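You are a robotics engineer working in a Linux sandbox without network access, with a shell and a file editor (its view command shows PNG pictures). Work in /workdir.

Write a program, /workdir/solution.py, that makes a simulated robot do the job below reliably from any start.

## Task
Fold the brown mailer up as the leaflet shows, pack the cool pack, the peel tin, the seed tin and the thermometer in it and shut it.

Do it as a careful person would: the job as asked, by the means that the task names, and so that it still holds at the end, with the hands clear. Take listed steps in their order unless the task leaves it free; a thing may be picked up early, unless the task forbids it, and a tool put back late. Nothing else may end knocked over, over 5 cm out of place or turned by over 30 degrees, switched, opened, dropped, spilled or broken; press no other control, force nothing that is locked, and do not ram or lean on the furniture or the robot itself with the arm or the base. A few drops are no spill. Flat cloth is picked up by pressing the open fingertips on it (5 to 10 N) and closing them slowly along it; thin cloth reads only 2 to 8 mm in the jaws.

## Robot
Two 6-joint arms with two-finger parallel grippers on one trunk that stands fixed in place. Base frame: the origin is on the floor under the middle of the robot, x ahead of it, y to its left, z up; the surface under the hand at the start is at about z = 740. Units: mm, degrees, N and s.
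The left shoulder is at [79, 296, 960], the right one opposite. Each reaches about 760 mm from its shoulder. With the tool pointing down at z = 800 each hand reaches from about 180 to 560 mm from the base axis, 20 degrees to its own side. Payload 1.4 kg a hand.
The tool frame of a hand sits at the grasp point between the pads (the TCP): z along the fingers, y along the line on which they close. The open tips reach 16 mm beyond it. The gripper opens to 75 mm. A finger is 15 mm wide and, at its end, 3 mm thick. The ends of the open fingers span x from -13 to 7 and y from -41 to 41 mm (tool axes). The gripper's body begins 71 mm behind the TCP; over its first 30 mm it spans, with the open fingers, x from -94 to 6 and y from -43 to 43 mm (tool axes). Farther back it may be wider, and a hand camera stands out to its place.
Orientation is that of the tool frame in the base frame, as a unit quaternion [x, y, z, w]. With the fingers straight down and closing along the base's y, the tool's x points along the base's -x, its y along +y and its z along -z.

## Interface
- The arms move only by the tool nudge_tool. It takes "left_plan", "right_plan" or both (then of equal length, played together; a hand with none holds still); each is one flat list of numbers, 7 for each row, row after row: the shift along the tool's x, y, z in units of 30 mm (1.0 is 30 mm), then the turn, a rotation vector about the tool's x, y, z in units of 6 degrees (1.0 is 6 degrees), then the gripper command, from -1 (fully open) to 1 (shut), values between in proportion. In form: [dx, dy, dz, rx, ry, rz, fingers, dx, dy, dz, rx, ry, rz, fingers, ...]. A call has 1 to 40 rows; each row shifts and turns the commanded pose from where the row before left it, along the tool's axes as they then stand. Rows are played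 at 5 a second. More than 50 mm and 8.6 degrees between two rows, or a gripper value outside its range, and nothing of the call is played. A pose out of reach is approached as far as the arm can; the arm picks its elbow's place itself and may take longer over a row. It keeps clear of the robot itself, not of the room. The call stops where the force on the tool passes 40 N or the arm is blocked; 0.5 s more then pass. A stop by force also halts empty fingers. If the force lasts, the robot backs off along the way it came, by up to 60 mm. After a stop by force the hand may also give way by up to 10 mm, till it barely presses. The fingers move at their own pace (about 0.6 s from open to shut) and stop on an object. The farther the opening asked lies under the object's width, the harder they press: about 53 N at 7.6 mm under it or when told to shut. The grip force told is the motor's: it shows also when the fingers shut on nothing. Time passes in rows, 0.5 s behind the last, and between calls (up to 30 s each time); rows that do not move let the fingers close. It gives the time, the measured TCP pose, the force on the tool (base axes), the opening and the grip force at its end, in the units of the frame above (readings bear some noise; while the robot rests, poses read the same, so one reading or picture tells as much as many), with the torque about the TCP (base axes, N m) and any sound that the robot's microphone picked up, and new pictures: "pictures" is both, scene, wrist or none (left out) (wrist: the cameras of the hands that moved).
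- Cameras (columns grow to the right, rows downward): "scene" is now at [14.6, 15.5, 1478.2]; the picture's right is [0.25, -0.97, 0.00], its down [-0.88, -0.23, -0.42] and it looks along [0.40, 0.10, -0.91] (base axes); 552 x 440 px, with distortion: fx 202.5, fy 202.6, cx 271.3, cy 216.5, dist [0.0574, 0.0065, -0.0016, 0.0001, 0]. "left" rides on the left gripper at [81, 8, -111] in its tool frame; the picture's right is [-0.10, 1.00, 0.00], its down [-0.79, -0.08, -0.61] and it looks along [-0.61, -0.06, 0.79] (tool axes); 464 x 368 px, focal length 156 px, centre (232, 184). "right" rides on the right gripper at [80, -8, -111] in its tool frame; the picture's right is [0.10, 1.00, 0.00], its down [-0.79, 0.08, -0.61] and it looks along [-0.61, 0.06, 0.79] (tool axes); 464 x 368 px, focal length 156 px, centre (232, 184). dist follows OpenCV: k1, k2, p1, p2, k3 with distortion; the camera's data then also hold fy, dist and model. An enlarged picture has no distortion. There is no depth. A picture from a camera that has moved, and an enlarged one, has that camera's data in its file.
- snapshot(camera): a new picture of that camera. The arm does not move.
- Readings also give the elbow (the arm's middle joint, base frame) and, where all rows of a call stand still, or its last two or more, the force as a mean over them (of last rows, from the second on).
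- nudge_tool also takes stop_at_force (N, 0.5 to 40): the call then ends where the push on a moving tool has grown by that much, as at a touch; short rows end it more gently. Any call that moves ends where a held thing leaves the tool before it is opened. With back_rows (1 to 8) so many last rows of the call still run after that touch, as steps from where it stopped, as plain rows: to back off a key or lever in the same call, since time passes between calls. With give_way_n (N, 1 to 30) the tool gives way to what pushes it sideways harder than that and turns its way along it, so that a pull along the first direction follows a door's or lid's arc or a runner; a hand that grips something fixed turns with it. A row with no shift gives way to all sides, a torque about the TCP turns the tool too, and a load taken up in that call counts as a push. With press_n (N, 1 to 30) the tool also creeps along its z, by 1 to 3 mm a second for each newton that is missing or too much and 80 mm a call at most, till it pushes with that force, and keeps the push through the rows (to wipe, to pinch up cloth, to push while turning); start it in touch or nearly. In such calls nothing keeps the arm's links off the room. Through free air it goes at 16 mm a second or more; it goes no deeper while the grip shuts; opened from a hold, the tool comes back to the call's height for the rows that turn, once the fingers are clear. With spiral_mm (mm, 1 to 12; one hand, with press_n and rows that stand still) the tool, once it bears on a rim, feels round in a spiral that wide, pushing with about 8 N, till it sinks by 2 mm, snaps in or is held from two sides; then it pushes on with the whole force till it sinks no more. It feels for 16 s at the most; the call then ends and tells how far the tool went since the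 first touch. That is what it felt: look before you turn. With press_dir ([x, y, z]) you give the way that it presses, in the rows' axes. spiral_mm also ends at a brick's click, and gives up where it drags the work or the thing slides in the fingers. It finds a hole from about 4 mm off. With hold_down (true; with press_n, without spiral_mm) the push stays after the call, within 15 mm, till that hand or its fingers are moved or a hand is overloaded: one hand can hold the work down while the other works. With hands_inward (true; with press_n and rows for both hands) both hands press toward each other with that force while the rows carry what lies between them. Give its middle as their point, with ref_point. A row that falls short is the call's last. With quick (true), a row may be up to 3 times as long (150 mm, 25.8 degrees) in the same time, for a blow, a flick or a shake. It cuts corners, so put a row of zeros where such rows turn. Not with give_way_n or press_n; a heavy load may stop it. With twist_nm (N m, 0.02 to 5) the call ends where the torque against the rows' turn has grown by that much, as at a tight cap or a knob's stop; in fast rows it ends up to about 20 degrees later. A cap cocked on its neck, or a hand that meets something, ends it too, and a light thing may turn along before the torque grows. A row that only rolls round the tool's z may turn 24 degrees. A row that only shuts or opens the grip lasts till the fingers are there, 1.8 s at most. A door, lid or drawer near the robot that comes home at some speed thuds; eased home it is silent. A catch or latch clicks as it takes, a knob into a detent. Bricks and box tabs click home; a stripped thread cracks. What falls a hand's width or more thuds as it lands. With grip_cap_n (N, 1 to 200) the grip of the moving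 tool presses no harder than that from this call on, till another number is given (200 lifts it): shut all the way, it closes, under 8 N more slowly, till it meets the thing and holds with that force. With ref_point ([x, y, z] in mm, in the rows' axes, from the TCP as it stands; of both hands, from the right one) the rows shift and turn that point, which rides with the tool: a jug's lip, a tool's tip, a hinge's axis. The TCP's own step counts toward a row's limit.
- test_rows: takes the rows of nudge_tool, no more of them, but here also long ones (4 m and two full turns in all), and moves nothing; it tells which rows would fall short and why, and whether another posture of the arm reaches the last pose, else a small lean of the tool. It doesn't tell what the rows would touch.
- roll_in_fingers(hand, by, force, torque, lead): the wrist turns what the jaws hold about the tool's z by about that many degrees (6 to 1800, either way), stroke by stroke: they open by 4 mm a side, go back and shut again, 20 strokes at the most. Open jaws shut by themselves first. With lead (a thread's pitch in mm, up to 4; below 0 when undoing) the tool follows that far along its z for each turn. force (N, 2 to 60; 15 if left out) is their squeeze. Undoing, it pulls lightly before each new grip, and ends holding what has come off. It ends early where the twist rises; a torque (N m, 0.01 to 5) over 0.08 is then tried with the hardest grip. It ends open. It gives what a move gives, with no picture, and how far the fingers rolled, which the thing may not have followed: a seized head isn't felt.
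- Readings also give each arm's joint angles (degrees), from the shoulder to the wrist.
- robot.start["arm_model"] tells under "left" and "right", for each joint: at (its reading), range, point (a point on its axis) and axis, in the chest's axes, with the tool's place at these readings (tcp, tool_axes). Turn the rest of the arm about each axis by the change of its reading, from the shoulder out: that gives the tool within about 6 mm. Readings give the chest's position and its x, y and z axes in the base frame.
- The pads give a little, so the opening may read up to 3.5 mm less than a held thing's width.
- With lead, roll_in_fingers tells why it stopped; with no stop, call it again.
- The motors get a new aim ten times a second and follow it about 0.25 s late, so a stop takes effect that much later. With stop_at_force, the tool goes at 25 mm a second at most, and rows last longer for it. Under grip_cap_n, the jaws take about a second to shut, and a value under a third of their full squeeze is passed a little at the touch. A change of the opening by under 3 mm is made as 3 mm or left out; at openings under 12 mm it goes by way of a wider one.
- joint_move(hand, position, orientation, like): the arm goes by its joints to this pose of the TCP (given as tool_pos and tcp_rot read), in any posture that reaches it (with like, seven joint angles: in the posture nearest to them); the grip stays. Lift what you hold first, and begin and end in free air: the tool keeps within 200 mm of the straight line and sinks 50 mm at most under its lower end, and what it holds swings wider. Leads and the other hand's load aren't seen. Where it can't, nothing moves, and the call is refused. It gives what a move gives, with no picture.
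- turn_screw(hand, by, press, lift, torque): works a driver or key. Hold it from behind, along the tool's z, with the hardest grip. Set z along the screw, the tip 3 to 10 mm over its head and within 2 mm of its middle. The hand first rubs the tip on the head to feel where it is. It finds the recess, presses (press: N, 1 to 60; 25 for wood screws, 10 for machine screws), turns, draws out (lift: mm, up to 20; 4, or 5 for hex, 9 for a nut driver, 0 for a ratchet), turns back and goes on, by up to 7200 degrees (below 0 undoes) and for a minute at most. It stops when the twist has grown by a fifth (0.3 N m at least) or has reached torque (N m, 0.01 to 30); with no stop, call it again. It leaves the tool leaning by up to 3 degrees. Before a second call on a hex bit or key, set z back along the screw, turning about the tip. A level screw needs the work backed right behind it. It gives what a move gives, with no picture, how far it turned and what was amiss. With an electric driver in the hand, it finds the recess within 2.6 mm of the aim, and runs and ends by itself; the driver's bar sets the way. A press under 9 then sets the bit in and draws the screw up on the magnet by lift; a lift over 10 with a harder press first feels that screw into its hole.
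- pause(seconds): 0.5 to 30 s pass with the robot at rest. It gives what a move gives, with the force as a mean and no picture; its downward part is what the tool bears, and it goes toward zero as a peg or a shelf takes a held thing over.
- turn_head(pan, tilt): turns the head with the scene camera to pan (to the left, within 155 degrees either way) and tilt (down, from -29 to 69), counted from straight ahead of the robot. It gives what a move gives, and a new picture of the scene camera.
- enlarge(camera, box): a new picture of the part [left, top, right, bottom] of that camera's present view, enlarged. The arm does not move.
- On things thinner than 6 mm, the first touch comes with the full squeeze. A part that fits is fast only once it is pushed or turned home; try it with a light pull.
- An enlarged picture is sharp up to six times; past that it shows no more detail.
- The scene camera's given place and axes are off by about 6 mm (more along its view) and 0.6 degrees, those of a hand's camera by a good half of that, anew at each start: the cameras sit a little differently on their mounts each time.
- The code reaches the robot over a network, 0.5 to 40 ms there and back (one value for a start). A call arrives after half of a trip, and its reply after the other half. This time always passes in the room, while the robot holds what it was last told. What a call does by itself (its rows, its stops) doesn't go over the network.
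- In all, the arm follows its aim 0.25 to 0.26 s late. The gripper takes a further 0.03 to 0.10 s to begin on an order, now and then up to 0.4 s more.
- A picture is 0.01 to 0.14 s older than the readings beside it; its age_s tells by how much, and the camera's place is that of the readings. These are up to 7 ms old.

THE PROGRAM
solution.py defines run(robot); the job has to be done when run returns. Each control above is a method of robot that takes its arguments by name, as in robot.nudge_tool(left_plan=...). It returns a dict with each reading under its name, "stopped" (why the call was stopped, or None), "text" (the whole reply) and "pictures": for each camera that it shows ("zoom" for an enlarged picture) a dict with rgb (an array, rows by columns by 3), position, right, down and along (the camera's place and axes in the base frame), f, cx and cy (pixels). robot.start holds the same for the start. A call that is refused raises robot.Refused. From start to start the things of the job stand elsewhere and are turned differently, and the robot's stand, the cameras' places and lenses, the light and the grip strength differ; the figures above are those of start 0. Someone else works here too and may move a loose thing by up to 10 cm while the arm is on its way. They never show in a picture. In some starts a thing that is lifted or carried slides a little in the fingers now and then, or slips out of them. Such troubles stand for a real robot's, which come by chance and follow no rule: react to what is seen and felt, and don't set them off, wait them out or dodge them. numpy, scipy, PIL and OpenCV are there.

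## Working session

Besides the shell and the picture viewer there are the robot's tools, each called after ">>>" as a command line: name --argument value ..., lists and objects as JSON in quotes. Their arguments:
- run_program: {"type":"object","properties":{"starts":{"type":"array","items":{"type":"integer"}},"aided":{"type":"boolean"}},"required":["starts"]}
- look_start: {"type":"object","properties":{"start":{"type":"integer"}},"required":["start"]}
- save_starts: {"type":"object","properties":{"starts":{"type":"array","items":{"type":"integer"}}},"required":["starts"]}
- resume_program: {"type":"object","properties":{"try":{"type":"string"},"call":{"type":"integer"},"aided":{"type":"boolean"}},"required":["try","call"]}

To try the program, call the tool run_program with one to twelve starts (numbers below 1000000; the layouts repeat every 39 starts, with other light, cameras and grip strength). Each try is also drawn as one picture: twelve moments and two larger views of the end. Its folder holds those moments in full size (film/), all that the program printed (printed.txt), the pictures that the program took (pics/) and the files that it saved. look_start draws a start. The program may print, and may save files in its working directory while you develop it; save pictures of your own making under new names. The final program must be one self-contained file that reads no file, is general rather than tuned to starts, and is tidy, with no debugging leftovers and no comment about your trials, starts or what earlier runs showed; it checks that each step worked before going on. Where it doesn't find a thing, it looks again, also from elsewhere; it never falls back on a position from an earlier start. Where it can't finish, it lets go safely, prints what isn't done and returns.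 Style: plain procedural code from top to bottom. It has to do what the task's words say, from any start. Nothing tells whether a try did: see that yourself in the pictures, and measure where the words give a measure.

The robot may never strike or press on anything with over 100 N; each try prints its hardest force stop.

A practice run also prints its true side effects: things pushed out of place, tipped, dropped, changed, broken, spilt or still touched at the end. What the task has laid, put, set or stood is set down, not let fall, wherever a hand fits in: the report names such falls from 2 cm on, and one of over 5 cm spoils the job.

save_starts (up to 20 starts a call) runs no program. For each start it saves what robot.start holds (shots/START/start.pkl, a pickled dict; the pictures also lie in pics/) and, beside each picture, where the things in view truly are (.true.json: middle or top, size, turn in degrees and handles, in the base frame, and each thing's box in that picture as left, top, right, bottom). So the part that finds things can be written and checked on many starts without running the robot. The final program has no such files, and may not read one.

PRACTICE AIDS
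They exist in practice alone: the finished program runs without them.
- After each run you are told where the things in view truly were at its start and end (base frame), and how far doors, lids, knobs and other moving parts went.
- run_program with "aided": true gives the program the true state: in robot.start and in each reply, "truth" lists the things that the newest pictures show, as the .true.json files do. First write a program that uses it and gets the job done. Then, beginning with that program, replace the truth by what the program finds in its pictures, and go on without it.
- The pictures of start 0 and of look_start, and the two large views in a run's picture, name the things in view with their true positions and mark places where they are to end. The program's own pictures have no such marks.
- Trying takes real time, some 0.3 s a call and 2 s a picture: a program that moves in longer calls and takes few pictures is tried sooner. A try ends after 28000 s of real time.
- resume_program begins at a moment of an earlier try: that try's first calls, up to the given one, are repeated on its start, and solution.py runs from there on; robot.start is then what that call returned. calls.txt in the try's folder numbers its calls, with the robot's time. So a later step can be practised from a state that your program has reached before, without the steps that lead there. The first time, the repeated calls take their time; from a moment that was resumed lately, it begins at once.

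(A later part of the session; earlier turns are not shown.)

>>> run_program --starts '[78,80,86,87,88,89,90,92,93,95,96,98]' --aided true

```text
start 78: the program ran to its end; ended at 751 s after 442 calls; force stops 1, the hardest at 40 N; side effects: none; picture: runs/118_start78/film.png
truly, at the start (base frame, mm): brown mailer middle [357.0, 28.0, 741.0], turned 11.0 degrees; cool pack middle [332.0, 493.0, 749.0], turned -48.0 degrees; brown mailer inside top [356.0, 32.0, 743.0], turned 11.0 degrees; peel tin middle [207.0, 375.0, 749.0], turned 32.0 degrees; seed tin middle [401.0, -173.0, 749.0], turned 23.0 degrees; thermometer middle [270.0, -282.0, 748.0], turned 95.0 degrees; brown mailer tuck flap middle [307.0, 273.0, 741.0], turned to -0.0 degrees (shut 90.0, open 0.0); brown mailer lid middle [323.0, 194.0, 741.0], turned to -0.0 degrees (shut 90.0, open 0.0); brown mailer left lid wing middle [221.0, 175.0, 741.0], turned to 0.0 degrees (shut 90.0, open 0.0); brown mailer right lid wing middle [424.0, 216.0, 741.0], turned to 0.0 degrees (shut 90.0, open 0.0); brown mailer back wall middle [340.0, 112.0, 741.0], turned to -0.0 degrees (shut 90.0, open 0.0); brown mailer left back ear middle [227.0, 88.0, 741.0], turned to 0.0 degrees (shut 90.0, open 0.0); brown mailer right back ear middle [452.0, 133.0, 741.0], turned to 0.0 degrees (shut 90.0, open 0.0); brown mailer left outer wall middle [236.0, 4.0, 741.0], turned to -0.0 degrees (shut 90.0, open 0.0); brown mailer right outer wall middle [477.0, 52.0, 741.0], turned to -0.0 degrees (shut 90.0, open 0.0); brown mailer left wall top middle [205.0, -3.0, 741.0], turned to -0.0 degrees (shut 90.0, open 0.0)
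truly, at the end (base frame, mm): brown mailer middle [395.0, 5.0, 741.0], turned -89.0 degrees; cool pack middle [405.0, 38.0, 752.0], turned 1.0 degrees; brown mailer inside top [399.0, 5.0, 743.0], turned -89.0 degrees; peel tin middle [207.0, 375.0, 749.0], turned 32.0 degrees; seed tin middle [545.0, -400.0, 749.0], turned 39.0 degrees; thermometer middle [428.0, -400.0, 748.0], turned -180.0 degrees; brown mailer left wall top middle [394.0, 95.0, 799.0], turned to 92.2 degrees (shut 90.0, open 0.0); brown mailer right wall top middle [396.0, -85.0, 799.0], turned to 92.4 degrees (shut 90.0, open 0.0); brown mailer left outer wall middle [394.0, 98.0, 771.0], turned to 89.5 degrees (shut 90.0, open 0.0); brown mailer right outer wall middle [396.0, -89.0, 771.0], turned to 89.5 degrees (shut 90.0, open 0.0); brown mailer left inner wall middle [394.0, 91.0, 771.0], turned to 87.1 degrees (shut 90.0, open 0.0); brown mailer left lid wing middle [475.0, 109.0, 850.0], turned to 0.3 degrees (shut 90.0, open 0.0); brown mailer right inner wall middle [396.0, -81.0, 771.0], turned to 86.9 degrees (shut 90.0, open 0.0); brown mailer right lid wing middle [477.0, -97.0, 850.0], turned to 1.0 degrees (shut 90.0, open 0.0); brown mailer front wall middle [338.0, 4.0, 770.0], turned to 89.3 degrees (shut 90.0, open 0.0); brown mailer lid middle [476.0, 6.0, 849.0], turned to -25.0 degrees (shut 90.0, open 0.0)
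truly, parts that move: brown mailer tuck flap turns from 90 (shut) to 0 (open) degrees: -0 at the start, -0 to 44.4 on the way, 17.3 at the end; brown mailer lid turns from 90 (shut) to 0 (open) degrees: -0 at the start, -51 to 6.4 on the way, -25 at the end; brown mailer left lid wing turns from 90 (shut) to 0 (open) degrees: 0 at the start, 0 to 0.4 on the way, 0.3 at the end; brown mailer right lid wing turns from 90 (shut) to 0 (open) degrees: 0 at the start, -7.1 to 3 on the way, 1 at the end; brown mailer back wall turns from 90 (shut) to 0 (open) degrees: -0 at the start, -0.1 to 148.4 on the way, 89.2 at the end; brown mailer left back ear turns from 90 (shut) to 0 (open) degrees: 0 at the start, -28.6 to 142.6 on the way, 89.5 at the end; brown mailer right back ear turns from 90 (shut) to 0 (open) degrees: 0 at the start, -28.6 to 143.4 on the way, 89.5 at the end; brown mailer left outer wall turns from 90 (shut) to 0 (open) degrees: -0 at the start, -0.2 to 90.4 on the way, 89.5 at the end
155 STOPPED stopped in row 6 (left hand): the held thing left the tool; the commanded pose i
286 STOPPED stopped in row 4 (right hand): the held thing left the tool; the commanded pose 
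288 STOPPED stopped in row 8 (right hand): the held thing left the tool; the commanded pose 
307 STOPPED stopped in row 1 (left hand): the force on the tool passed its limit at 40 N (th
369 FAILED packing the peel tin out of reach
376 AGAIN packing the peel tin
378 FAILED packing the peel tin out of reach
385 AGAIN packing the peel tin
387 FAILED packing the peel tin out of reach
394 AGAIN packing the peel tin
396 FAILED packing the peel tin out of reach
403 AGAIN packing the peel tin
405 FAILED packing the peel tin out of reach
412 AGAIN packing the peel tin
414 FAILED packing the peel tin out of reach
421 AGAIN packing the peel tin
423 FAILED packing the peel tin out of reach
430 AGAIN packing the peel tin
432 FAILED packing the peel tin out of reach
Gave up at packing the peel tin. Not done: packing, shutting the mailer

start 80: the program ran to its end; ended at 1014 s after 562 calls; force stops 1, the hardest at 40 N; side effects: none; picture: runs/118_start80/film.png
truly, at the start (base frame, mm): brown mailer middle [289.0, 105.0, 741.0], turned -89.0 degrees; cool pack middle [296.0, 544.0, 749.0], turned -171.0 degrees; brown mailer inside top [293.0, 105.0, 743.0], turned -89.0 degrees; peel tin middle [369.0, 396.0, 749.0], turned 24.0 degrees; seed tin middle [478.0, -274.0, 749.0], turned -139.0 degrees; thermometer middle [326.0, -201.0, 748.0], turned -145.0 degrees; brown mailer right outer wall middle [291.0, -17.0, 741.0], turned to -0.0 degrees (shut 90.0, open 0.0); brown mailer right wall top middle [291.0, -50.0, 741.0], turned to 0.0 degrees (shut 90.0, open 0.0); brown mailer right front ear middle [207.0, -11.0, 741.0], turned to -0.0 degrees (shut 90.0, open 0.0); brown mailer right inner wall middle [292.0, -82.0, 741.0], turned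 to 0.0 degrees (shut 90.0, open 0.0); brown mailer left inner wall middle [287.0, 292.0, 741.0], turned to 0.0 degrees (shut 90.0, open 0.0); brown mailer right back ear middle [375.0, -9.0, 741.0], turned to 0.0 degrees (shut 90.0, open 0.0); brown mailer left wall top middle [287.0, 260.0, 741.0], turned to 0.0 degrees (shut 90.0, open 0.0); brown mailer left back ear middle [372.0, 221.0, 741.0], turned to 0.0 degrees (shut 90.0, open 0.0); brown mailer front wall middle [204.0, 104.0, 741.0], turned to 0.0 degrees (shut 90.0, open 0.0); brown mailer left outer wall middle [288.0, 228.0, 741.0], turned to -0.0 degrees (shut 90.0, open 0.0)
truly, at the end (base frame, mm): brown mailer middle [404.0, 12.0, 741.0], turned -90.0 degrees; brown mailer left wall top middle [405.0, 103.0, 799.0], turned to 92.7 degrees (shut 90.0, open 0.0); brown mailer left front ear middle [373.0, 103.0, 770.0], turned to 89.5 degrees (shut 90.0, open 0.0); brown mailer left outer wall middle [405.0, 106.0, 771.0], turned to 89.5 degrees (shut 90.0, open 0.0); brown mailer left inner wall middle [405.0, 99.0, 771.0], turned to 86.6 degrees (shut 90.0, open 0.0); brown mailer left lid wing middle [405.0, 92.0, 776.0], turned to 95.2 degrees (shut 90.0, open 0.0); brown mailer right wall top middle [404.0, -78.0, 800.0], turned to 87.7 degrees (shut 90.0, open 0.0); brown mailer right front ear middle [372.0, -78.0, 770.0], turned to 89.5 degrees (shut 90.0, open 0.0); brown mailer right outer wall middle [404.0, -81.0, 771.0], turned to 89.5 degrees (shut 90.0, open 0.0); brown mailer right inner wall middle [404.0, -74.0, 771.0], turned to 91.6 degrees (shut 90.0, open 0.0); brown mailer right lid wing middle [404.0, -67.0, 776.0], turned to 96.3 degrees (shut 90.0, open 0.0); brown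 mailer front wall middle [348.0, 13.0, 770.0], turned to 89.1 degrees (shut 90.0, open 0.0); brown mailer tuck flap middle [351.0, 13.0, 769.0], turned to 88.5 degrees (shut 90.0, open 0.0); brown mailer lid middle [405.0, 12.0, 797.0], turned to 91.1 degrees (shut 90.0, open 0.0); brown mailer back wall middle [460.0, 12.0, 771.0], turned to 91.3 degrees (shut 90.0, open 0.0)
truly, parts that move: brown mailer right outer wall turns from 90 (shut) to 0 (open) degrees: -0 at the start, -0.2 to 90.9 on the way, 89.5 at the end; brown mailer right wall top turns from 90 (shut) to 0 (open) degrees: 0 at the start, -0.3 to 89.6 on the way, 87.7 at the end; brown mailer right front ear turns from 90 (shut) to 0 (open) degrees: -0 at the start, -37.2 to 146.9 on the way, 89.5 at the end; brown mailer right inner wall turns from 90 (shut) to 0 (open) degrees: 0 at the start, 0 to 110.8 on the way, 91.6 at the end; brown mailer left inner wall turns from 90 (shut) to 0 (open) degrees: 0 at the start, -0.1 to 109.4 on the way, 86.6 at the end; brown mailer right back ear turns from 90 (shut) to 0 (open) degrees: 0 at the start, -26.5 to 141.3 on the way, 89.5 at the end; brown mailer left wall top turns from 90 (shut) to 0 (open) degrees: 0 at the start, -0.3 to 99 on the way, 92.7 at the end; brown mailer left back ear turns from 90 (shut) to 0 (open) degrees: 0 at the start, -26.5 to 143.4 on the way, 89.5 at the end
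74 FAILED moving the thermometer aside the thing is no longer there
83 AGAIN moving the thermometer aside
108 AGAIN sliding the blank into place
309 STOPPED stopped in row 14 (right hand): the force on the tool passed its limit at 40 N (
309 FAILED folding the right side wall stopped in row 14 (right hand): the force on the tool passed its limit at 40 N (the readings are from after the stop); the commanded pose is now the measured one
317 AGAIN folding the right side wall
369 STOPPED stopped in row 8 (left hand): the held thing left the tool; the commanded pose i
392 FAILED packing the cool pack a bad grip
400 AGAIN packing the cool pack
The mailer is folded, packed and shut.

start 86: the program ran to its end; ended at 954 s after 530 calls; force stops 0; side effects: none; picture: runs/118_start86/film.png
truly, at the start (base frame, mm): brown mailer middle [372.0, -44.0, 741.0], turned 53.0 degrees; cool pack middle [285.0, 324.0, 749.0], turned 97.0 degrees; brown mailer inside top [369.0, -41.0, 743.0], turned 53.0 degrees; peel tin middle [517.0, 221.0, 749.0], turned 35.0 degrees; seed tin middle [269.0, -396.0, 749.0], turned 84.0 degrees; thermometer middle [405.0, -303.0, 748.0], turned -54.0 degrees; brown mailer right back ear middle [375.0, 99.0, 741.0], turned to 0.0 degrees (shut 90.0, open 0.0); brown mailer back wall middle [304.0, 8.0, 741.0], turned to -0.0 degrees (shut 90.0, open 0.0); brown mailer right lid wing middle [299.0, 142.0, 741.0], turned to 0.0 degrees (shut 90.0, open 0.0); brown mailer lid middle [237.0, 59.0, 741.0], turned to -0.0 degrees (shut 90.0, open 0.0); brown mailer right outer wall middle [446.0, 53.0, 741.0], turned to -0.0 degrees (shut 90.0, open 0.0); brown mailer right wall top middle [466.0, 79.0, 741.0], turned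 to 0.0 degrees (shut 90.0, open 0.0); brown mailer tuck flap middle [174.0, 108.0, 741.0], turned to -0.0 degrees (shut 90.0, open 0.0); brown mailer right inner wall middle [485.0, 104.0, 741.0], turned to 0.0 degrees (shut 90.0, open 0.0); brown mailer left outer wall middle [297.0, -141.0, 741.0], turned to -0.0 degrees (shut 90.0, open 0.0); brown mailer left wall top middle [278.0, -167.0, 741.0], turned to 0.0 degrees (shut 90.0, open 0.0)
truly, at the end (base frame, mm): brown mailer middle [395.0, 4.0, 741.0], turned -89.0 degrees; brown mailer left wall top middle [393.0, 94.0, 799.0], turned to 92.8 degrees (shut 90.0, open 0.0); brown mailer right wall top middle [396.0, -87.0, 800.0], turned to 86.3 degrees (shut 90.0, open 0.0); brown mailer left front ear middle [361.0, 93.0, 770.0], turned to 89.5 degrees (shut 90.0, open 0.0); brown mailer right front ear middle [364.0, -87.0, 770.0], turned to 89.5 degrees (shut 90.0, open 0.0); brown mailer left outer wall middle [393.0, 97.0, 771.0], turned to 89.5 degrees (shut 90.0, open 0.0); brown mailer right outer wall middle [396.0, -90.0, 771.0], turned to 89.5 degrees (shut 90.0, open 0.0); brown mailer left inner wall middle [393.0, 90.0, 771.0], turned to 86.5 degrees (shut 90.0, open 0.0); brown mailer right inner wall middle [396.0, -83.0, 771.0], turned to 93.0 degrees (shut 90.0, open 0.0); brown mailer left lid wing middle [394.0, 83.0, 776.0], turned to 96.3 degrees (shut 90.0, open 0.0); brown mailer right lid wing middle [396.0, -76.0, 776.0], turned to 96.7 degrees (shut 90.0, open 0.0); brown mailer front wall middle [338.0, 3.0, 770.0], turned to 89.1 degrees (shut 90.0, open 0.0); brown mailer tuck flap middle [341.0, 3.0, 769.0], turned to 88.5 degrees (shut 90.0, open 0.0); brown mailer lid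 middle [395.0, 4.0, 797.0], turned to 91.1 degrees (shut 90.0, open 0.0); brown mailer back wall middle [450.0, 4.0, 771.0], turned to 91.3 degrees (shut 90.0, open 0.0)
truly, parts that move: brown mailer right back ear turns from 90 (shut) to 0 (open) degrees: 0 at the start, -29.4 to 142.2 on the way, 89.5 at the end; brown mailer back wall turns from 90 (shut) to 0 (open) degrees: -0 at the start, -0.4 to 148.5 on the way, 91.3 at the end; brown mailer right lid wing turns from 90 (shut) to 0 (open) degrees: 0 at the start, -7.5 to 163.2 on the way, 96.7 at the end; brown mailer lid turns from 90 (shut) to 0 (open) degrees: -0 at the start, -49.8 to 91.1 on the way, 91.1 at the end; brown mailer right outer wall turns from 90 (shut) to 0 (open) degrees: -0 at the start, -0.2 to 90.4 on the way, 89.5 at the end; brown mailer right wall top turns from 90 (shut) to 0 (open) degrees: 0 at the start, -1.3 to 88.5 on the way, 86.3 at the end; brown mailer tuck flap turns from 90 (shut) to 0 (open) degrees: -0 at the start, -0 to 126.6 on the way, 88.5 at the end; brown mailer right inner wall turns from 90 (shut) to 0 (open) degrees: 0 at the start, -0.1 to 111.1 on the way, 93 at the end
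176 STOPPED stopped in row 6 (left hand): the held thing left the tool; the commanded pose i
304 STOPPED stopped in row 4 (right hand): the held thing left the tool; the commanded pose 
306 STOPPED stopped in row 7 (right hand): the held thing left the tool; the commanded pose 
307 STOPPED stopped in row 1 (right hand): the held thing left the tool; the commanded pose 
351 STOPPED stopped in row 7 (left hand): the held thing left the tool; the commanded pose i
The mailer is folded, packed and shut.

start 87: the program ran to its end; ended at 725 s after 386 calls; force stops 2, the hardest at 41 N; side effects: none; picture: runs/118_start87/film.png
truly, at the start (base frame, mm): brown mailer middle [407.0, 2.0, 741.0], turned -135.0 degrees; cool pack middle [350.0, 171.0, 749.0], turned 14.0 degrees; brown mailer inside top [410.0, -1.0, 743.0], turned -135.0 degrees; peel tin middle [471.0, 295.0, 749.0], turned 148.0 degrees; seed tin middle [491.0, -374.0, 749.0], turned -12.0 degrees; thermometer middle [368.0, -455.0, 748.0], turned -128.0 degrees; brown mailer front wall middle [347.0, 63.0, 741.0], turned to 0.0 degrees (shut 90.0, open 0.0); brown mailer left front ear middle [430.0, 143.0, 741.0], turned to -0.0 degrees (shut 90.0, open 0.0); brown mailer right front ear middle [267.0, -19.0, 741.0], turned to -0.0 degrees (shut 90.0, open 0.0); brown mailer left outer wall middle [494.0, 88.0, 741.0], turned to -0.0 degrees (shut 90.0, open 0.0); brown mailer right inner wall middle [275.0, -129.0, 741.0], turned to 0.0 degrees (shut 90.0, open 0.0); brown mailer right wall top middle [297.0, -107.0, 741.0], turned to 0.0 degrees (shut 90.0, open 0.0); brown mailer left wall top middle [517.0, 111.0, 741.0], turned to 0.0 degrees (shut 90.0, open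 0.0); brown mailer right outer wall middle [320.0, -84.0, 741.0], turned to -0.0 degrees (shut 90.0, open 0.0); brown mailer right back ear middle [385.0, -138.0, 741.0], turned to 0.0 degrees (shut 90.0, open 0.0); brown mailer left inner wall middle [540.0, 133.0, 741.0], turned to 0.0 degrees (shut 90.0, open 0.0)
truly, at the end (base frame, mm): brown mailer middle [307.0, -353.0, 789.0], turned -119.0 degrees; cool pack middle [540.0, 447.0, 749.0], turned 0.0 degrees; brown mailer inside top [310.0, -354.0, 786.0], turned -119.0 degrees; peel tin middle [431.0, 402.0, 749.0], turned 163.0 degrees; seed tin middle [489.0, -377.0, 749.0], turned -13.0 degrees; thermometer middle [368.0, -455.0, 748.0], turned -128.0 degrees; brown mailer front wall middle [299.0, -349.0, 855.0], turned to 81.9 degrees (shut 90.0, open 0.0); brown mailer left front ear middle [357.0, -277.0, 836.0], turned to 88.1 degrees (shut 90.0, open 0.0); brown mailer left outer wall middle [367.0, -246.0, 790.0], turned to 1.2 degrees (shut 90.0, open 0.0); brown mailer left back ear middle [393.0, -295.0, 775.0], turned to 83.8 degrees (shut 90.0, open 0.0); brown mailer left wall top middle [384.0, -218.0, 790.0], turned to 0.9 degrees (shut 90.0, open 0.0); brown mailer right inner wall middle [303.0, -467.0, 822.0], turned to 69.7 degrees (shut 90.0, open 0.0); brown mailer back wall middle [358.0, -381.0, 752.0], turned to 79.2 degrees (shut 90.0, open 0.0); brown mailer right outer wall middle [270.0, -459.0, 801.0], turned to 52.2 degrees (shut 90.0, open 0.0); brown mailer right back ear middle [303.0, -456.0, 774.0], turned to 83.9 degrees (shut 90.0, open 0.0); brown mailer right wall top middle [280.0, -486.0, 815.0], turned to 38.4 degrees (shut 90.0, open 0.0)
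truly, parts that move: brown mailer front wall turns from 90 (shut) to 0 (open) degrees: 0 at the start, 0 to 151.5 on the way, 81.9 at the end; brown mailer left front ear turns from 90 (shut) to 0 (open) degrees: -0 at the start, -46.9 to 152 on the way, 88.1 at the end; brown mailer right front ear turns from 90 (shut) to 0 (open) degrees: -0 at the start, -46.9 to 146.6 on the way, 85.1 at the end; brown mailer left outer wall turns from 90 (shut) to 0 (open) degrees: -0 at the start, -0.1 to 1.7 on the way, 1.2 at the end; brown mailer right inner wall turns from 90 (shut) to 0 (open) degrees: 0 at the start, -0.1 to 117.4 on the way, 69.7 at the end; brown mailer right wall top turns from 90 (shut) to 0 (open) degrees: 0 at the start, -1.3 to 72.9 on the way, 38.4 at the end; brown mailer left wall top turns from 90 (shut) to 0 (open) degrees: 0 at the start, 0 to 0.9 on the way, 0.9 at the end; brown mailer right outer wall turns from 90 (shut) to 0 (open) degrees: -0 at the start, -0.1 to 90.4 on the way, 52.2 at the end
100 AGAIN sliding the blank into place
167 STOPPED stopped in row 6 (right hand): the held thing left the tool; the commanded pose 
235 STOPPED stopped in row 17 (left hand): the force on the tool passed its limit at 40 N (t
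235 FAILED folding the right ears in stopped in row 17 (left hand): the force on the tool passed its limit at 40 N (the readings are from after the stop); the commanded pose is now the measured one
243 AGAIN folding the right ears in
328 AGAIN folding the right side wall
339 STOPPED stopped in row 13 (right hand): the force on the tool passed its limit at 41 N (
339 FAILED folding the right side wall stopped in row 13 (right hand): the force on the tool passed its limit at 41 N (the readings are from after the stop); the commanded pose is now the measured one
345 STOPPED stopped (right hand): the held thing left the tool; the commanded pose is now th
352 AGAIN folding the right side wall
352 FAILED folding the right side wall out of reach
360 AGAIN folding the right side wall
360 FAILED folding the right side wall out of reach
Gave up at the mailer is not to be found. Not done: the right side wall, the left side wall, packing, shutting the mailer

start 88: the program ran to its end; ended at 80 s after 60 calls; force stops 1, the hardest at 45 N; side effects: none; picture: runs/118_start88/film.png
truly, at the start (base frame, mm): brown mailer middle [456.0, 132.0, 741.0], turned -85.0 degrees; cool pack middle [624.0, 457.0, 749.0], turned 40.0 degrees; brown mailer inside top [460.0, 132.0, 743.0], turned -85.0 degrees; peel tin middle [532.0, 439.0, 749.0], turned -73.0 degrees; seed tin middle [359.0, -145.0, 749.0], turned -173.0 degrees; thermometer middle [375.0, -67.0, 748.0], turned 44.0 degrees; brown mailer right front ear middle [382.0, 10.0, 741.0], turned to -0.0 degrees (shut 90.0, open 0.0); brown mailer front wall middle [371.0, 124.0, 741.0], turned to 0.0 degrees (shut 90.0, open 0.0); brown mailer right outer wall middle [467.0, 10.0, 741.0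], turned to -0.0 degrees (shut 90.0, open 0.0); brown mailer right wall top middle [470.0, -22.0, 741.0], turned to 0.0 degrees (shut 90.0, open 0.0); brown mailer right inner wall middle [473.0, -54.0, 741.0], turned to 0.0 degrees (shut 90.0, open 0.0); brown mailer left front ear middle [361.0, 239.0, 741.0], turned to -0.0 degrees (shut 90.0, open 0.0); brown mailer right back ear middle [550.0, 25.0, 741.0], turned to 0.0 degrees (shut 90.0, open 0.0); brown mailer left inner wall middle [439.0, 318.0, 741.0], turned to 0.0 degrees (shut 90.0, open 0.0); brown mailer back wall middle [541.0, 140.0, 741.0], turned to -0.0 degrees (shut 90.0, open 0.0); brown mailer left outer wall middle [444.0, 254.0, 741.0], turned to -0.0 degrees (shut 90.0, open 0.0)
truly, at the end (base frame, mm): brown mailer middle [456.0, 132.0, 741.0], turned -85.0 degrees; cool pack middle [624.0, 457.0, 749.0], turned 40.0 degrees; brown mailer inside top [460.0, 132.0, 743.0], turned -85.0 degrees; peel tin middle [532.0, 439.0, 749.0], turned -73.0 degrees; seed tin middle [359.0, -145.0, 749.0], turned -173.0 degrees; thermometer middle [375.0, -67.0, 748.0], turned 44.0 degrees; brown mailer left front ear middle [361.0, 239.0, 741.0], turned to -0.0 degrees (shut 90.0, open 0.0); brown mailer left inner wall middle [439.0, 318.0, 741.0], turned to 0.0 degrees (shut 90.0, open 0.0); brown mailer left wall top middle [442.0, 286.0, 741.0], turned to 0.0 degrees (shut 90.0, open 0.0); brown mailer left outer wall middle [444.0, 254.0, 741.0], turned to -0.0 degrees (shut 90.0, open 0.0); brown mailer front wall middle [371.0, 124.0, 741.0], turned to 0.0 degrees (shut 90.0, open 0.0); brown mailer left back ear middle [529.0, 254.0, 741.0], turned to 0.0 degrees (shut 90.0, open 0.0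); brown mailer back wall middle [541.0, 140.0, 741.0], turned to -0.0 degrees (shut 90.0, open 0.0); brown mailer right inner wall middle [473.0, -54.0, 741.0], turned to 0.0 degrees (shut 90.0, open 0.0); brown mailer right front ear middle [382.0, 10.0, 741.0], turned to -0.0 degrees (shut 90.0, open 0.0); brown mailer left lid wing middle [616.0, 250.0, 741.0], turned to 0.0 degrees (shut 90.0, open 0.0)
truly, parts that move: brown mailer right front ear turns from 90 (shut) to 0 (open) degrees: -0 at the start, -0 to -0 on the way, -0 at the end; brown mailer front wall turns from 90 (shut) to 0 (open) degrees: 0 at the start, 0 to 0 on the way, 0 at the end; brown mailer right outer wall turns from 90 (shut) to 0 (open) degrees: -0 at the start, -0 to -0 on the way, -0 at the end; brown mailer right wall top turns from 90 (shut) to 0 (open) degrees: 0 at the start, 0 to 0 on the way, 0 at the end; brown mailer right inner wall turns from 90 (shut) to 0 (open) degrees: 0 at the start, 0 to 0 on the way, 0 at the end; brown mailer left front ear turns from 90 (shut) to 0 (open) degrees: -0 at the start, -0 to -0 on the way, -0 at the end; brown mailer right back ear turns from 90 (shut) to 0 (open) degrees: 0 at the start, 0 to 0 on the way, 0 at the end; brown mailer left inner wall turns from 90 (shut) to 0 (open) degrees: 0 at the start, 0 to 0 on the way, 0 at the end
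53 STOPPED stopped in row 16 (right hand): the force on the tool passed its limit at 45 N (
Gave up at stopped in row 16 (right hand): the force on the tool passed its limit at 45 N (the readings are from after the stop); the commanded pose is now the measured one. Not done: laying it out, the front and back walls, the right ears, the left ears, the right side wall, the left side wall, packing, shutting the mailer

start 89: the program ran to its end; ended at 995 s after 562 calls; force stops 0; side effects: none; picture: runs/118_start89/film.png
truly, at the start (base frame, mm): brown mailer middle [382.0, 4.0, 741.0], turned -70.0 degrees; cool pack middle [315.0, 328.0, 749.0], turned -150.0 degrees; brown mailer inside top [385.0, 6.0, 743.0], turned -70.0 degrees; peel tin middle [612.0, 290.0, 749.0], turned -12.0 degrees; seed tin middle [579.0, -187.0, 749.0], turned 126.0 degrees; thermometer middle [280.0, -203.0, 748.0], turned 164.0 degrees; brown mailer right front ear middle [341.0, -132.0, 741.0], turned to -0.0 degrees (shut 90.0, open 0.0); brown mailer front wall middle [301.0, -25.0, 741.0], turned to 0.0 degrees (shut 90.0, open 0.0); brown mailer right outer wall middle [423.0, -111.0, 741.0], turned to -0.0 degrees (shut 90.0, open 0.0); brown mailer right wall top middle [434.0, -141.0, 741.0], turned to 0.0 degrees (shut 90.0, open 0.0); brown mailer left wall top middle [329.0, 150.0, 741.0], turned to 0.0 degrees (shut 90.0, open 0.0); brown mailer left inner wall middle [318.0, 180.0, 741.0], turned to 0.0 degrees (shut 90.0, open 0.0); brown mailer right inner wall middle [445.0, -171.0, 741.0], turned to 0.0 degrees (shut 90.0, open 0.0); brown mailer left outer wall middle [340.0, 119.0, 741.0], turned to -0.0 degrees (shut 90.0, open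 0.0); brown mailer left front ear middle [263.0, 84.0, 741.0], turned to -0.0 degrees (shut 90.0, open 0.0); brown mailer right back ear middle [500.0, -75.0, 741.0], turned to 0.0 degrees (shut 90.0, open 0.0)
truly, at the end (base frame, mm): brown mailer middle [407.0, 0.0, 741.0], turned -86.0 degrees; brown mailer left wall top middle [401.0, 90.0, 799.0], turned to 93.2 degrees (shut 90.0, open 0.0); brown mailer left front ear middle [369.0, 88.0, 770.0], turned to 89.5 degrees (shut 90.0, open 0.0); brown mailer left outer wall middle [401.0, 94.0, 771.0], turned to 89.5 degrees (shut 90.0, open 0.0); brown mailer right front ear middle [381.0, -92.0, 770.0], turned to 89.5 degrees (shut 90.0, open 0.0); brown mailer right wall top middle [413.0, -90.0, 799.0], turned to 91.6 degrees (shut 90.0, open 0.0); brown mailer left inner wall middle [401.0, 87.0, 771.0], turned to 86.1 degrees (shut 90.0, open 0.0); brown mailer left lid wing middle [402.0, 80.0, 776.0], turned to 95.1 degrees (shut 90.0, open 0.0); brown mailer right outer wall middle [413.0, -93.0, 771.0], turned to 89.5 degrees (shut 90.0, open 0.0); brown mailer right inner wall middle [412.0, -86.0, 771.0], turned to 87.7 degrees (shut 90.0, open 0.0); brown mailer right lid wing middle [412.0, -79.0, 776.0], turned to 95.9 degrees (shut 90.0, open 0.0); brown mailer front wall middle [350.0, -3.0, 770.0], turned to 89.1 degrees (shut 90.0, open 0.0); brown mailer tuck flap middle [353.0, -3.0, 769.0], turned to 88.5 degrees (shut 90.0, open 0.0); brown mailer lid middle [407.0, 0.0, 797.0], turned to 91.1 degrees (shut 90.0, open 0.0); brown mailer back wall middle [462.0, 4.0, 771.0], turned to 91.3 degrees (shut 90.0, open 0.0)
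truly, parts that move: brown mailer right front ear turns from 90 (shut) to 0 (open) degrees: -0 at the start, -38.5 to 148 on the way, 89.5 at the end; brown mailer front wall turns from 90 (shut) to 0 (open) degrees: 0 at the start, -0.1 to 149.4 on the way, 89.1 at the end; brown mailer right outer wall turns from 90 (shut) to 0 (open) degrees: -0 at the start, -0.2 to 90.4 on the way, 89.5 at the end; brown mailer right wall top turns from 90 (shut) to 0 (open) degrees: 0 at the start, -0.2 to 93.9 on the way, 91.6 at the end; brown mailer left wall top turns from 90 (shut) to 0 (open) degrees: 0 at the start, -0.5 to 99.4 on the way, 93.2 at the end; brown mailer left inner wall turns from 90 (shut) to 0 (open) degrees: 0 at the start, 0 to 111 on the way, 86.1 at the end; brown mailer right inner wall turns from 90 (shut) to 0 (open) degrees: 0 at the start, 0 to 110.8 on the way, 87.7 at the end; brown mailer left outer wall turns from 90 (shut) to 0 (open) degrees: -0 at the start, -0.2 to 90.5 on the way, 89.5 at the end
134 AGAIN sliding the blank into place
142 AGAIN sliding the blank into place
336 STOPPED stopped in row 4 (right hand): the held thing left the tool; the commanded pose 
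338 STOPPED stopped in row 7 (right hand): the held thing left the tool; the commanded pose 
547 STOPPED stopped in row 8 (right hand): the held thing left the tool; the commanded pose 
The mailer is folded, packed and shut.

start 90: the program ran to its end; ended at 976 s after 558 calls; force stops 0; side effects: none; picture: runs/118_start90/film.png
truly, at the start (base frame, mm): brown mailer middle [412.0, 41.0, 741.0], turned -83.0 degrees; cool pack middle [376.0, 436.0, 749.0], turned 27.0 degrees; brown mailer inside top [416.0, 41.0, 743.0], turned -83.0 degrees; peel tin middle [421.0, 339.0, 749.0], turned -118.0 degrees; seed tin middle [645.0, -131.0, 749.0], turned -57.0 degrees; thermometer middle [468.0, -254.0, 748.0], turned 27.0 degrees; brown mailer left inner wall middle [388.0, 226.0, 741.0], turned to 0.0 degrees (shut 90.0, open 0.0); brown mailer left wall top middle [392.0, 195.0, 741.0], turned to 0.0 degrees (shut 90.0, open 0.0); brown mailer left front ear middle [314.0, 144.0, 741.0], turned to -0.0 degrees (shut 90.0, open 0.0); brown mailer left outer wall middle [396.0, 162.0, 741.0], turned to -0.0 degrees (shut 90.0, open 0.0); brown mailer left back ear middle [481.0, 166.0, 741.0], turned to 0.0 degrees (shut 90.0, open 0.0); brown mailer front wall middle [328.0, 30.0, 741.0], turned to 0.0 degrees (shut 90.0, open 0.0); brown mailer back wall middle [497.0, 52.0, 741.0], turned to -0.0 degrees (shut 90.0, open 0.0); brown mailer left lid wing middle [568.0, 165.0, 741.0], turned to 0.0 degrees (shut 90.0, open 0.0); brown mailer lid middle [580.0, 63.0, 741.0], turned to -0.0 degrees (shut 90.0, open 0.0); brown mailer right front ear middle [343.0, -84.0, 741.0], turned to -0.0 degrees (shut 90.0, open 0.0)
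truly, at the end (base frame, mm): brown mailer middle [406.0, 5.0, 741.0], turned -89.0 degrees; brown mailer left wall top middle [405.0, 95.0, 799.0], turned to 92.8 degrees (shut 90.0, open 0.0); brown mailer left front ear middle [373.0, 94.0, 770.0], turned to 89.5 degrees (shut 90.0, open 0.0); brown mailer right wall top middle [407.0, -86.0, 799.0], turned to 92.1 degrees (shut 90.0, open 0.0); brown mailer left outer wall middle [405.0, 98.0, 771.0], turned to 89.5 degrees (shut 90.0, open 0.0); brown mailer right front ear middle [375.0, -86.0, 770.0], turned to 89.5 degrees (shut 90.0, open 0.0); brown mailer left inner wall middle [405.0, 91.0, 771.0], turned to 86.5 degrees (shut 90.0, open 0.0); brown mailer left lid wing middle [405.0, 85.0, 776.0], turned to 94.2 degrees (shut 90.0, open 0.0); brown mailer right outer wall middle [407.0, -89.0, 771.0], turned to 89.5 degrees (shut 90.0, open 0.0); brown mailer right inner wall middle [407.0, -82.0, 771.0], turned to 87.2 degrees (shut 90.0, open 0.0); brown mailer right lid wing middle [408.0, -76.0, 776.0], turned to 94.8 degrees (shut 90.0, open 0.0); brown mailer front wall middle [349.0, 4.0, 770.0], turned to 89.1 degrees (shut 90.0, open 0.0); brown mailer tuck flap middle [352.0, 4.0, 769.0], turned to 88.5 degrees (shut 90.0, open 0.0); brown mailer lid middle [406.0, 5.0, 797.0], turned to 91.1 degrees (shut 90.0, open 0.0); brown mailer back wall middle [462.0, 5.0, 771.0], turned to 91.3 degrees (shut 90.0, open 0.0)
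truly, parts that move: brown mailer left inner wall turns from 90 (shut) to 0 (open) degrees: 0 at the start, 0 to 111.4 on the way, 86.5 at the end; brown mailer left wall top turns from 90 (shut) to 0 (open) degrees: 0 at the start, -0.3 to 99.4 on the way, 92.8 at the end; brown mailer left front ear turns from 90 (shut) to 0 (open) degrees: -0 at the start, -32.2 to 151.4 on the way, 89.5 at the end; brown mailer left outer wall turns from 90 (shut) to 0 (open) degrees: -0 at the start, -0.5 to 90.4 on the way, 89.5 at the end; brown mailer left back ear turns from 90 (shut) to 0 (open) degrees: 0 at the start, -30.8 to 144.9 on the way, 89.5 at the end; brown mailer front wall turns from 90 (shut) to 0 (open) degrees: 0 at the start, -0.1 to 147.9 on the way, 89.1 at the end; brown mailer back wall turns from 90 (shut) to 0 (open) degrees: -0 at the start, -0.2 to 148.9 on the way, 91.3 at the end; brown mailer left lid wing turns from 90 (shut) to 0 (open) degrees: 0 at the start, -0.1 to 158.2 on the way, 94.2 at the end
117 AGAIN sliding the blank into place
125 AGAIN sliding the blank into place
193 STOPPED stopped in row 6 (left hand): the held thing left the tool; the commanded pose i
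325 STOPPED stopped in row 4 (right hand): the held thing left the tool; the commanded pose 
327 STOPPED stopped in row 8 (right hand): the held thing left the tool; the commanded pose 
372 STOPPED stopped in row 8 (left hand): the held thing left the tool; the commanded pose i
505 STOPPED stopped in row 9 (left hand): the held thing left the tool; the commanded pose i
The mailer is folded, packed and shut.

start 92: the program ran to its end; ended at 1142 s after 644 calls; force stops 1, the hardest at 40 N; side effects: none; picture: runs/118_start92/film.png
truly, at the start (base frame, mm): brown mailer middle [485.0, -81.0, 741.0], turned 143.0 degrees; cool pack middle [591.0, 151.0, 749.0], turned 30.0 degrees; brown mailer inside top [482.0, -84.0, 743.0], turned 143.0 degrees; peel tin middle [426.0, 287.0, 749.0], turned 79.0 degrees; seed tin middle [353.0, -461.0, 749.0], turned -169.0 degrees; thermometer middle [672.0, -282.0, 748.0], turned 36.0 degrees; brown mailer right inner wall middle [336.0, 32.0, 741.0], turned to 0.0 degrees (shut 90.0, open 0.0); brown mailer right wall top middle [361.0, 13.0, 741.0], turned to 0.0 degrees (shut 90.0, open 0.0); brown mailer right outer wall middle [387.0, -7.0, 741.0], turned to -0.0 degrees (shut 90.0, open 0.0); brown mailer right front ear middle [444.0, 56.0, 741.0], turned to -0.0 degrees (shut 90.0, open 0.0); brown mailer right lid wing middle [300.0, -154.0, 741.0], turned to 0.0 degrees (shut 90.0, open 0.0); brown mailer right back ear middle [342.0, -78.0, 741.0], turned to 0.0 degrees (shut 90.0, open 0.0); brown mailer lid middle [382.0, -216.0, 741.0], turned to -0.0 degrees (shut 90.0, open 0.0); brown mailer tuck flap middle [334.0, -280.0, 741.0], turned to -0.0 degrees (shut 90.0, open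 0.0); brown mailer back wall middle [433.0, -149.0, 741.0], turned to -0.0 degrees (shut 90.0, open 0.0); brown mailer front wall middle [536.0, -13.0, 741.0], turned to 0.0 degrees (shut 90.0, open 0.0)
truly, at the end (base frame, mm): brown mailer middle [404.0, -7.0, 741.0], turned -91.0 degrees; brown mailer right wall top middle [403.0, -98.0, 800.0], turned to 83.9 degrees (shut 90.0, open 0.0); brown mailer right front ear middle [371.0, -97.0, 770.0], turned to 89.5 degrees (shut 90.0, open 0.0); brown mailer left wall top middle [405.0, 83.0, 799.0], turned to 92.7 degrees (shut 90.0, open 0.0); brown mailer left front ear middle [373.0, 83.0, 770.0], turned to 89.5 degrees (shut 90.0, open 0.0); brown mailer right outer wall middle [403.0, -101.0, 771.0], turned to 89.5 degrees (shut 90.0, open 0.0); brown mailer left outer wall middle [405.0, 86.0, 771.0], turned to 89.5 degrees (shut 90.0, open 0.0); brown mailer right inner wall middle [403.0, -94.0, 772.0], turned to 95.4 degrees (shut 90.0, open 0.0); brown mailer right lid wing middle [403.0, -87.0, 776.0], turned to 95.6 degrees (shut 90.0, open 0.0); brown mailer left inner wall middle [405.0, 79.0, 771.0], turned to 86.6 degrees (shut 90.0, open 0.0); brown mailer left lid wing middle [405.0, 73.0, 776.0], turned to 94.4 degrees (shut 90.0, open 0.0); brown mailer front wall middle [347.0, -7.0, 770.0], turned to 89.1 degrees (shut 90.0, open 0.0); brown mailer tuck flap middle [350.0, -7.0, 769.0], turned to 88.4 degrees (shut 90.0, open 0.0); brown mailer lid middle [404.0, -8.0, 797.0], turned to 91.1 degrees (shut 90.0, open 0.0); brown mailer back wall middle [460.0, -8.0, 771.0], turned to 91.3 degrees (shut 90.0, open 0.0)
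truly, parts that move: brown mailer right inner wall turns from 90 (shut) to 0 (open) degrees: 0 at the start, -0.1 to 118.3 on the way, 95.4 at the end; brown mailer right wall top turns from 90 (shut) to 0 (open) degrees: 0 at the start, -0.3 to 84.7 on the way, 83.9 at the end; brown mailer right outer wall turns from 90 (shut) to 0 (open) degrees: -0 at the start, -0.2 to 90.5 on the way, 89.5 at the end; brown mailer right front ear turns from 90 (shut) to 0 (open) degrees: -0 at the start, -61 to 146.1 on the way, 89.5 at the end; brown mailer right lid wing turns from 90 (shut) to 0 (open) degrees: 0 at the start, 0 to 161.5 on the way, 95.6 at the end; brown mailer right back ear turns from 90 (shut) to 0 (open) degrees: 0 at the start, -29.4 to 140.8 on the way, 89.5 at the end; brown mailer lid turns from 90 (shut) to 0 (open) degrees: -0 at the start, -50.3 to 91.1 on the way, 91.1 at the end; brown mailer tuck flap turns from 90 (shut) to 0 (open) degrees: -0 at the start, -0 to 127.5 on the way, 88.4 at the end
122 AGAIN sliding the blank into place
191 STOPPED stopped in row 6 (right hand): the held thing left the tool; the commanded pose 
260 STOPPED stopped in row 17 (left hand): the force on the tool passed its limit at 40 N (t
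260 FAILED folding the right ears in stopped in row 17 (left hand): the force on the tool passed its limit at 40 N (the readings are from after the stop); the commanded pose is now the measured one
268 AGAIN folding the right ears in
279 AGAIN folding the right ears in
360 AGAIN folding the right side wall
383 AGAIN folding the right side wall
437 STOPPED stopped in row 8 (left hand): the held thing left the tool; the commanded pose i
532 FAILED packing the thermometer the thing is no longer there
546 AGAIN packing the thermometer
The mailer is folded, packed and shut.

start 93: the program ran to its end; ended at 1019 s after 586 calls; force stops 1, the hardest at 40 N; side effects: none; picture: runs/118_start93/film.png
truly, at the start (base frame, mm): brown mailer middle [456.0, 115.0, 741.0], turned 116.0 degrees; cool pack middle [410.0, 356.0, 749.0], turned -10.0 degrees; brown mailer inside top [452.0, 113.0, 743.0], turned 116.0 degrees; peel tin middle [275.0, 334.0, 749.0], turned -105.0 degrees; seed tin middle [351.0, -181.0, 749.0], turned 133.0 degrees; thermometer middle [508.0, -223.0, 748.0], turned -115.0 degrees; brown mailer right back ear middle [330.0, 182.0, 741.0], turned to 0.0 degrees (shut 90.0, open 0.0); brown mailer tuck flap middle [231.0, 6.0, 741.0], turned to -0.0 degrees (shut 90.0, open 0.0); brown mailer right outer wall middle [403.0, 225.0, 741.0], turned to -0.0 degrees (shut 90.0, open 0.0); brown mailer right wall top middle [389.0, 254.0, 741.0], turned to 0.0 degrees (shut 90.0, open 0.0); brown mailer lid middle [303.0, 41.0, 741.0], turned to -0.0 degrees (shut 90.0, open 0.0); brown mailer left lid wing middle [347.0, -52.0, 741.0], turned to 0.0 degrees (shut 90.0, open 0.0); brown mailer right inner wall middle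 [375.0, 283.0, 741.0], turned to 0.0 degrees (shut 90.0, open 0.0); brown mailer right lid wing middle [258.0, 134.0, 741.0], turned to 0.0 degrees (shut 90.0, open 0.0); brown mailer back wall middle [379.0, 78.0, 741.0], turned to -0.0 degrees (shut 90.0, open 0.0); brown mailer right front ear middle [482.0, 255.0, 741.0], turned to -0.0 degrees (shut 90.0, open 0.0)
truly, at the end (base frame, mm): brown mailer middle [406.0, -2.0, 741.0], turned -94.0 degrees; brown mailer right wall top middle [400.0, -92.0, 800.0], turned to 85.3 degrees (shut 90.0, open 0.0); brown mailer left front ear middle [381.0, 90.0, 770.0], turned to 89.5 degrees (shut 90.0, open 0.0); brown mailer left wall top middle [413.0, 88.0, 799.0], turned to 92.7 degrees (shut 90.0, open 0.0); brown mailer right front ear middle [368.0, -89.0, 770.0], turned to 89.5 degrees (shut 90.0, open 0.0); brown mailer right outer wall middle [400.0, -95.0, 771.0], turned to 89.5 degrees (shut 90.0, open 0.0); brown mailer left outer wall middle [413.0, 92.0, 771.0], turned to 89.5 degrees (shut 90.0, open 0.0); brown mailer right inner wall middle [400.0, -88.0, 772.0], turned to 94.0 degrees (shut 90.0, open 0.0); brown mailer left inner wall middle [412.0, 84.0, 771.0], turned to 86.5 degrees (shut 90.0, open 0.0); brown mailer left lid wing middle [412.0, 78.0, 776.0], turned to 94.7 degrees (shut 90.0, open 0.0); brown mailer right lid wing middle [401.0, -81.0, 776.0], turned to 96.6 degrees (shut 90.0, open 0.0); brown mailer front wall middle [349.0, 2.0, 770.0], turned to 89.1 degrees (shut 90.0, open 0.0); brown mailer tuck flap middle [352.0, 2.0, 769.0], turned to 88.5 degrees (shut 90.0, open 0.0); brown mailer lid middle [406.0, -2.0, 797.0], turned to 91.1 degrees (shut 90.0, open 0.0);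 brown mailer back wall middle [462.0, -6.0, 771.0], turned to 91.3 degrees (shut 90.0, open 0.0)
truly, parts that move: brown mailer right back ear turns from 90 (shut) to 0 (open) degrees: 0 at the start, -29.6 to 143.4 on the way, 89.5 at the end; brown mailer tuck flap turns from 90 (shut) to 0 (open) degrees: -0 at the start, -0 to 130.1 on the way, 88.5 at the end; brown mailer right outer wall turns from 90 (shut) to 0 (open) degrees: -0 at the start, -0.2 to 91.1 on the way, 89.5 at the end; brown mailer right wall top turns from 90 (shut) to 0 (open) degrees: 0 at the start, -0.6 to 88.3 on the way, 85.3 at the end; brown mailer lid turns from 90 (shut) to 0 (open) degrees: -0 at the start, -48.9 to 91.1 on the way, 91.1 at the end; brown mailer left lid wing turns from 90 (shut) to 0 (open) degrees: 0 at the start, -7.2 to 159.9 on the way, 94.7 at the end; brown mailer right inner wall turns from 90 (shut) to 0 (open) degrees: 0 at the start, -0.1 to 108.5 on the way, 94 at the end; brown mailer right lid wing turns from 90 (shut) to 0 (open) degrees: 0 at the start, 0 to 163 on the way, 96.6 at the end
52 STOPPED stopped in row 4 (left hand): the held thing left the tool; the commanded pose i
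52 FAILED moving the cool pack aside stopped in row 4 (left hand): the held thing left the tool; the commanded pose is now the measured one
61 AGAIN moving the cool pack aside
150 AGAIN sliding the blank into place
206 AGAIN lifting the front wall
270 STOPPED stopped in row 13 (right hand): the force on the tool passed its limit at 40 N (
407 STOPPED stopped in row 8 (left hand): the held thing left the tool; the commanded pose i
The mailer is folded, packed and shut.

start 95: the program ran to its end; ended at 931 s after 521 calls; force stops 0; side effects: none; picture: runs/118_start95/film.png
truly, at the start (base frame, mm): brown mailer middle [403.0, 22.0, 741.0], turned -63.0 degrees; cool pack middle [422.0, 327.0, 749.0], turned -160.0 degrees; brown mailer inside top [406.0, 24.0, 743.0], turned -63.0 degrees; peel tin middle [566.0, 306.0, 749.0], turned 51.0 degrees; seed tin middle [600.0, -388.0, 749.0], turned -100.0 degrees; thermometer middle [510.0, -399.0, 748.0], turned 86.0 degrees; brown mailer left wall top middle [333.0, 160.0, 741.0], turned to 0.0 degrees (shut 90.0, open 0.0); brown mailer right front ear middle [379.0, -118.0, 741.0], turned to -0.0 degrees (shut 90.0, open 0.0); brown mailer left outer wall middle [348.0, 132.0, 741.0], turned to -0.0 degrees (shut 90.0, open 0.0); brown mailer left inner wall middle [319.0, 189.0, 741.0], turned to 0.0 degrees (shut 90.0, open 0.0); brown mailer left front ear middle [276.0, 87.0, 741.0], turned to -0.0 degrees (shut 90.0, open 0.0); brown mailer front wall middle [326.0, -16.0, 741.0], turned to 0.0 degrees (shut 90.0, open 0.0); brown mailer left back ear middle [426.0, 163.0, 741.0], turned to 0.0 degrees (shut 90.0, open 0.0); brown mailer right outer wall middle [458.0, -87.0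, 741.0], turned to -0.0 degrees (shut 90.0, open 0.0); brown mailer right wall top middle [472.0, -116.0, 741.0], turned to 0.0 degrees (shut 90.0, open 0.0); brown mailer right inner wall middle [486.0, -145.0, 741.0], turned to 0.0 degrees (shut 90.0, open 0.0)
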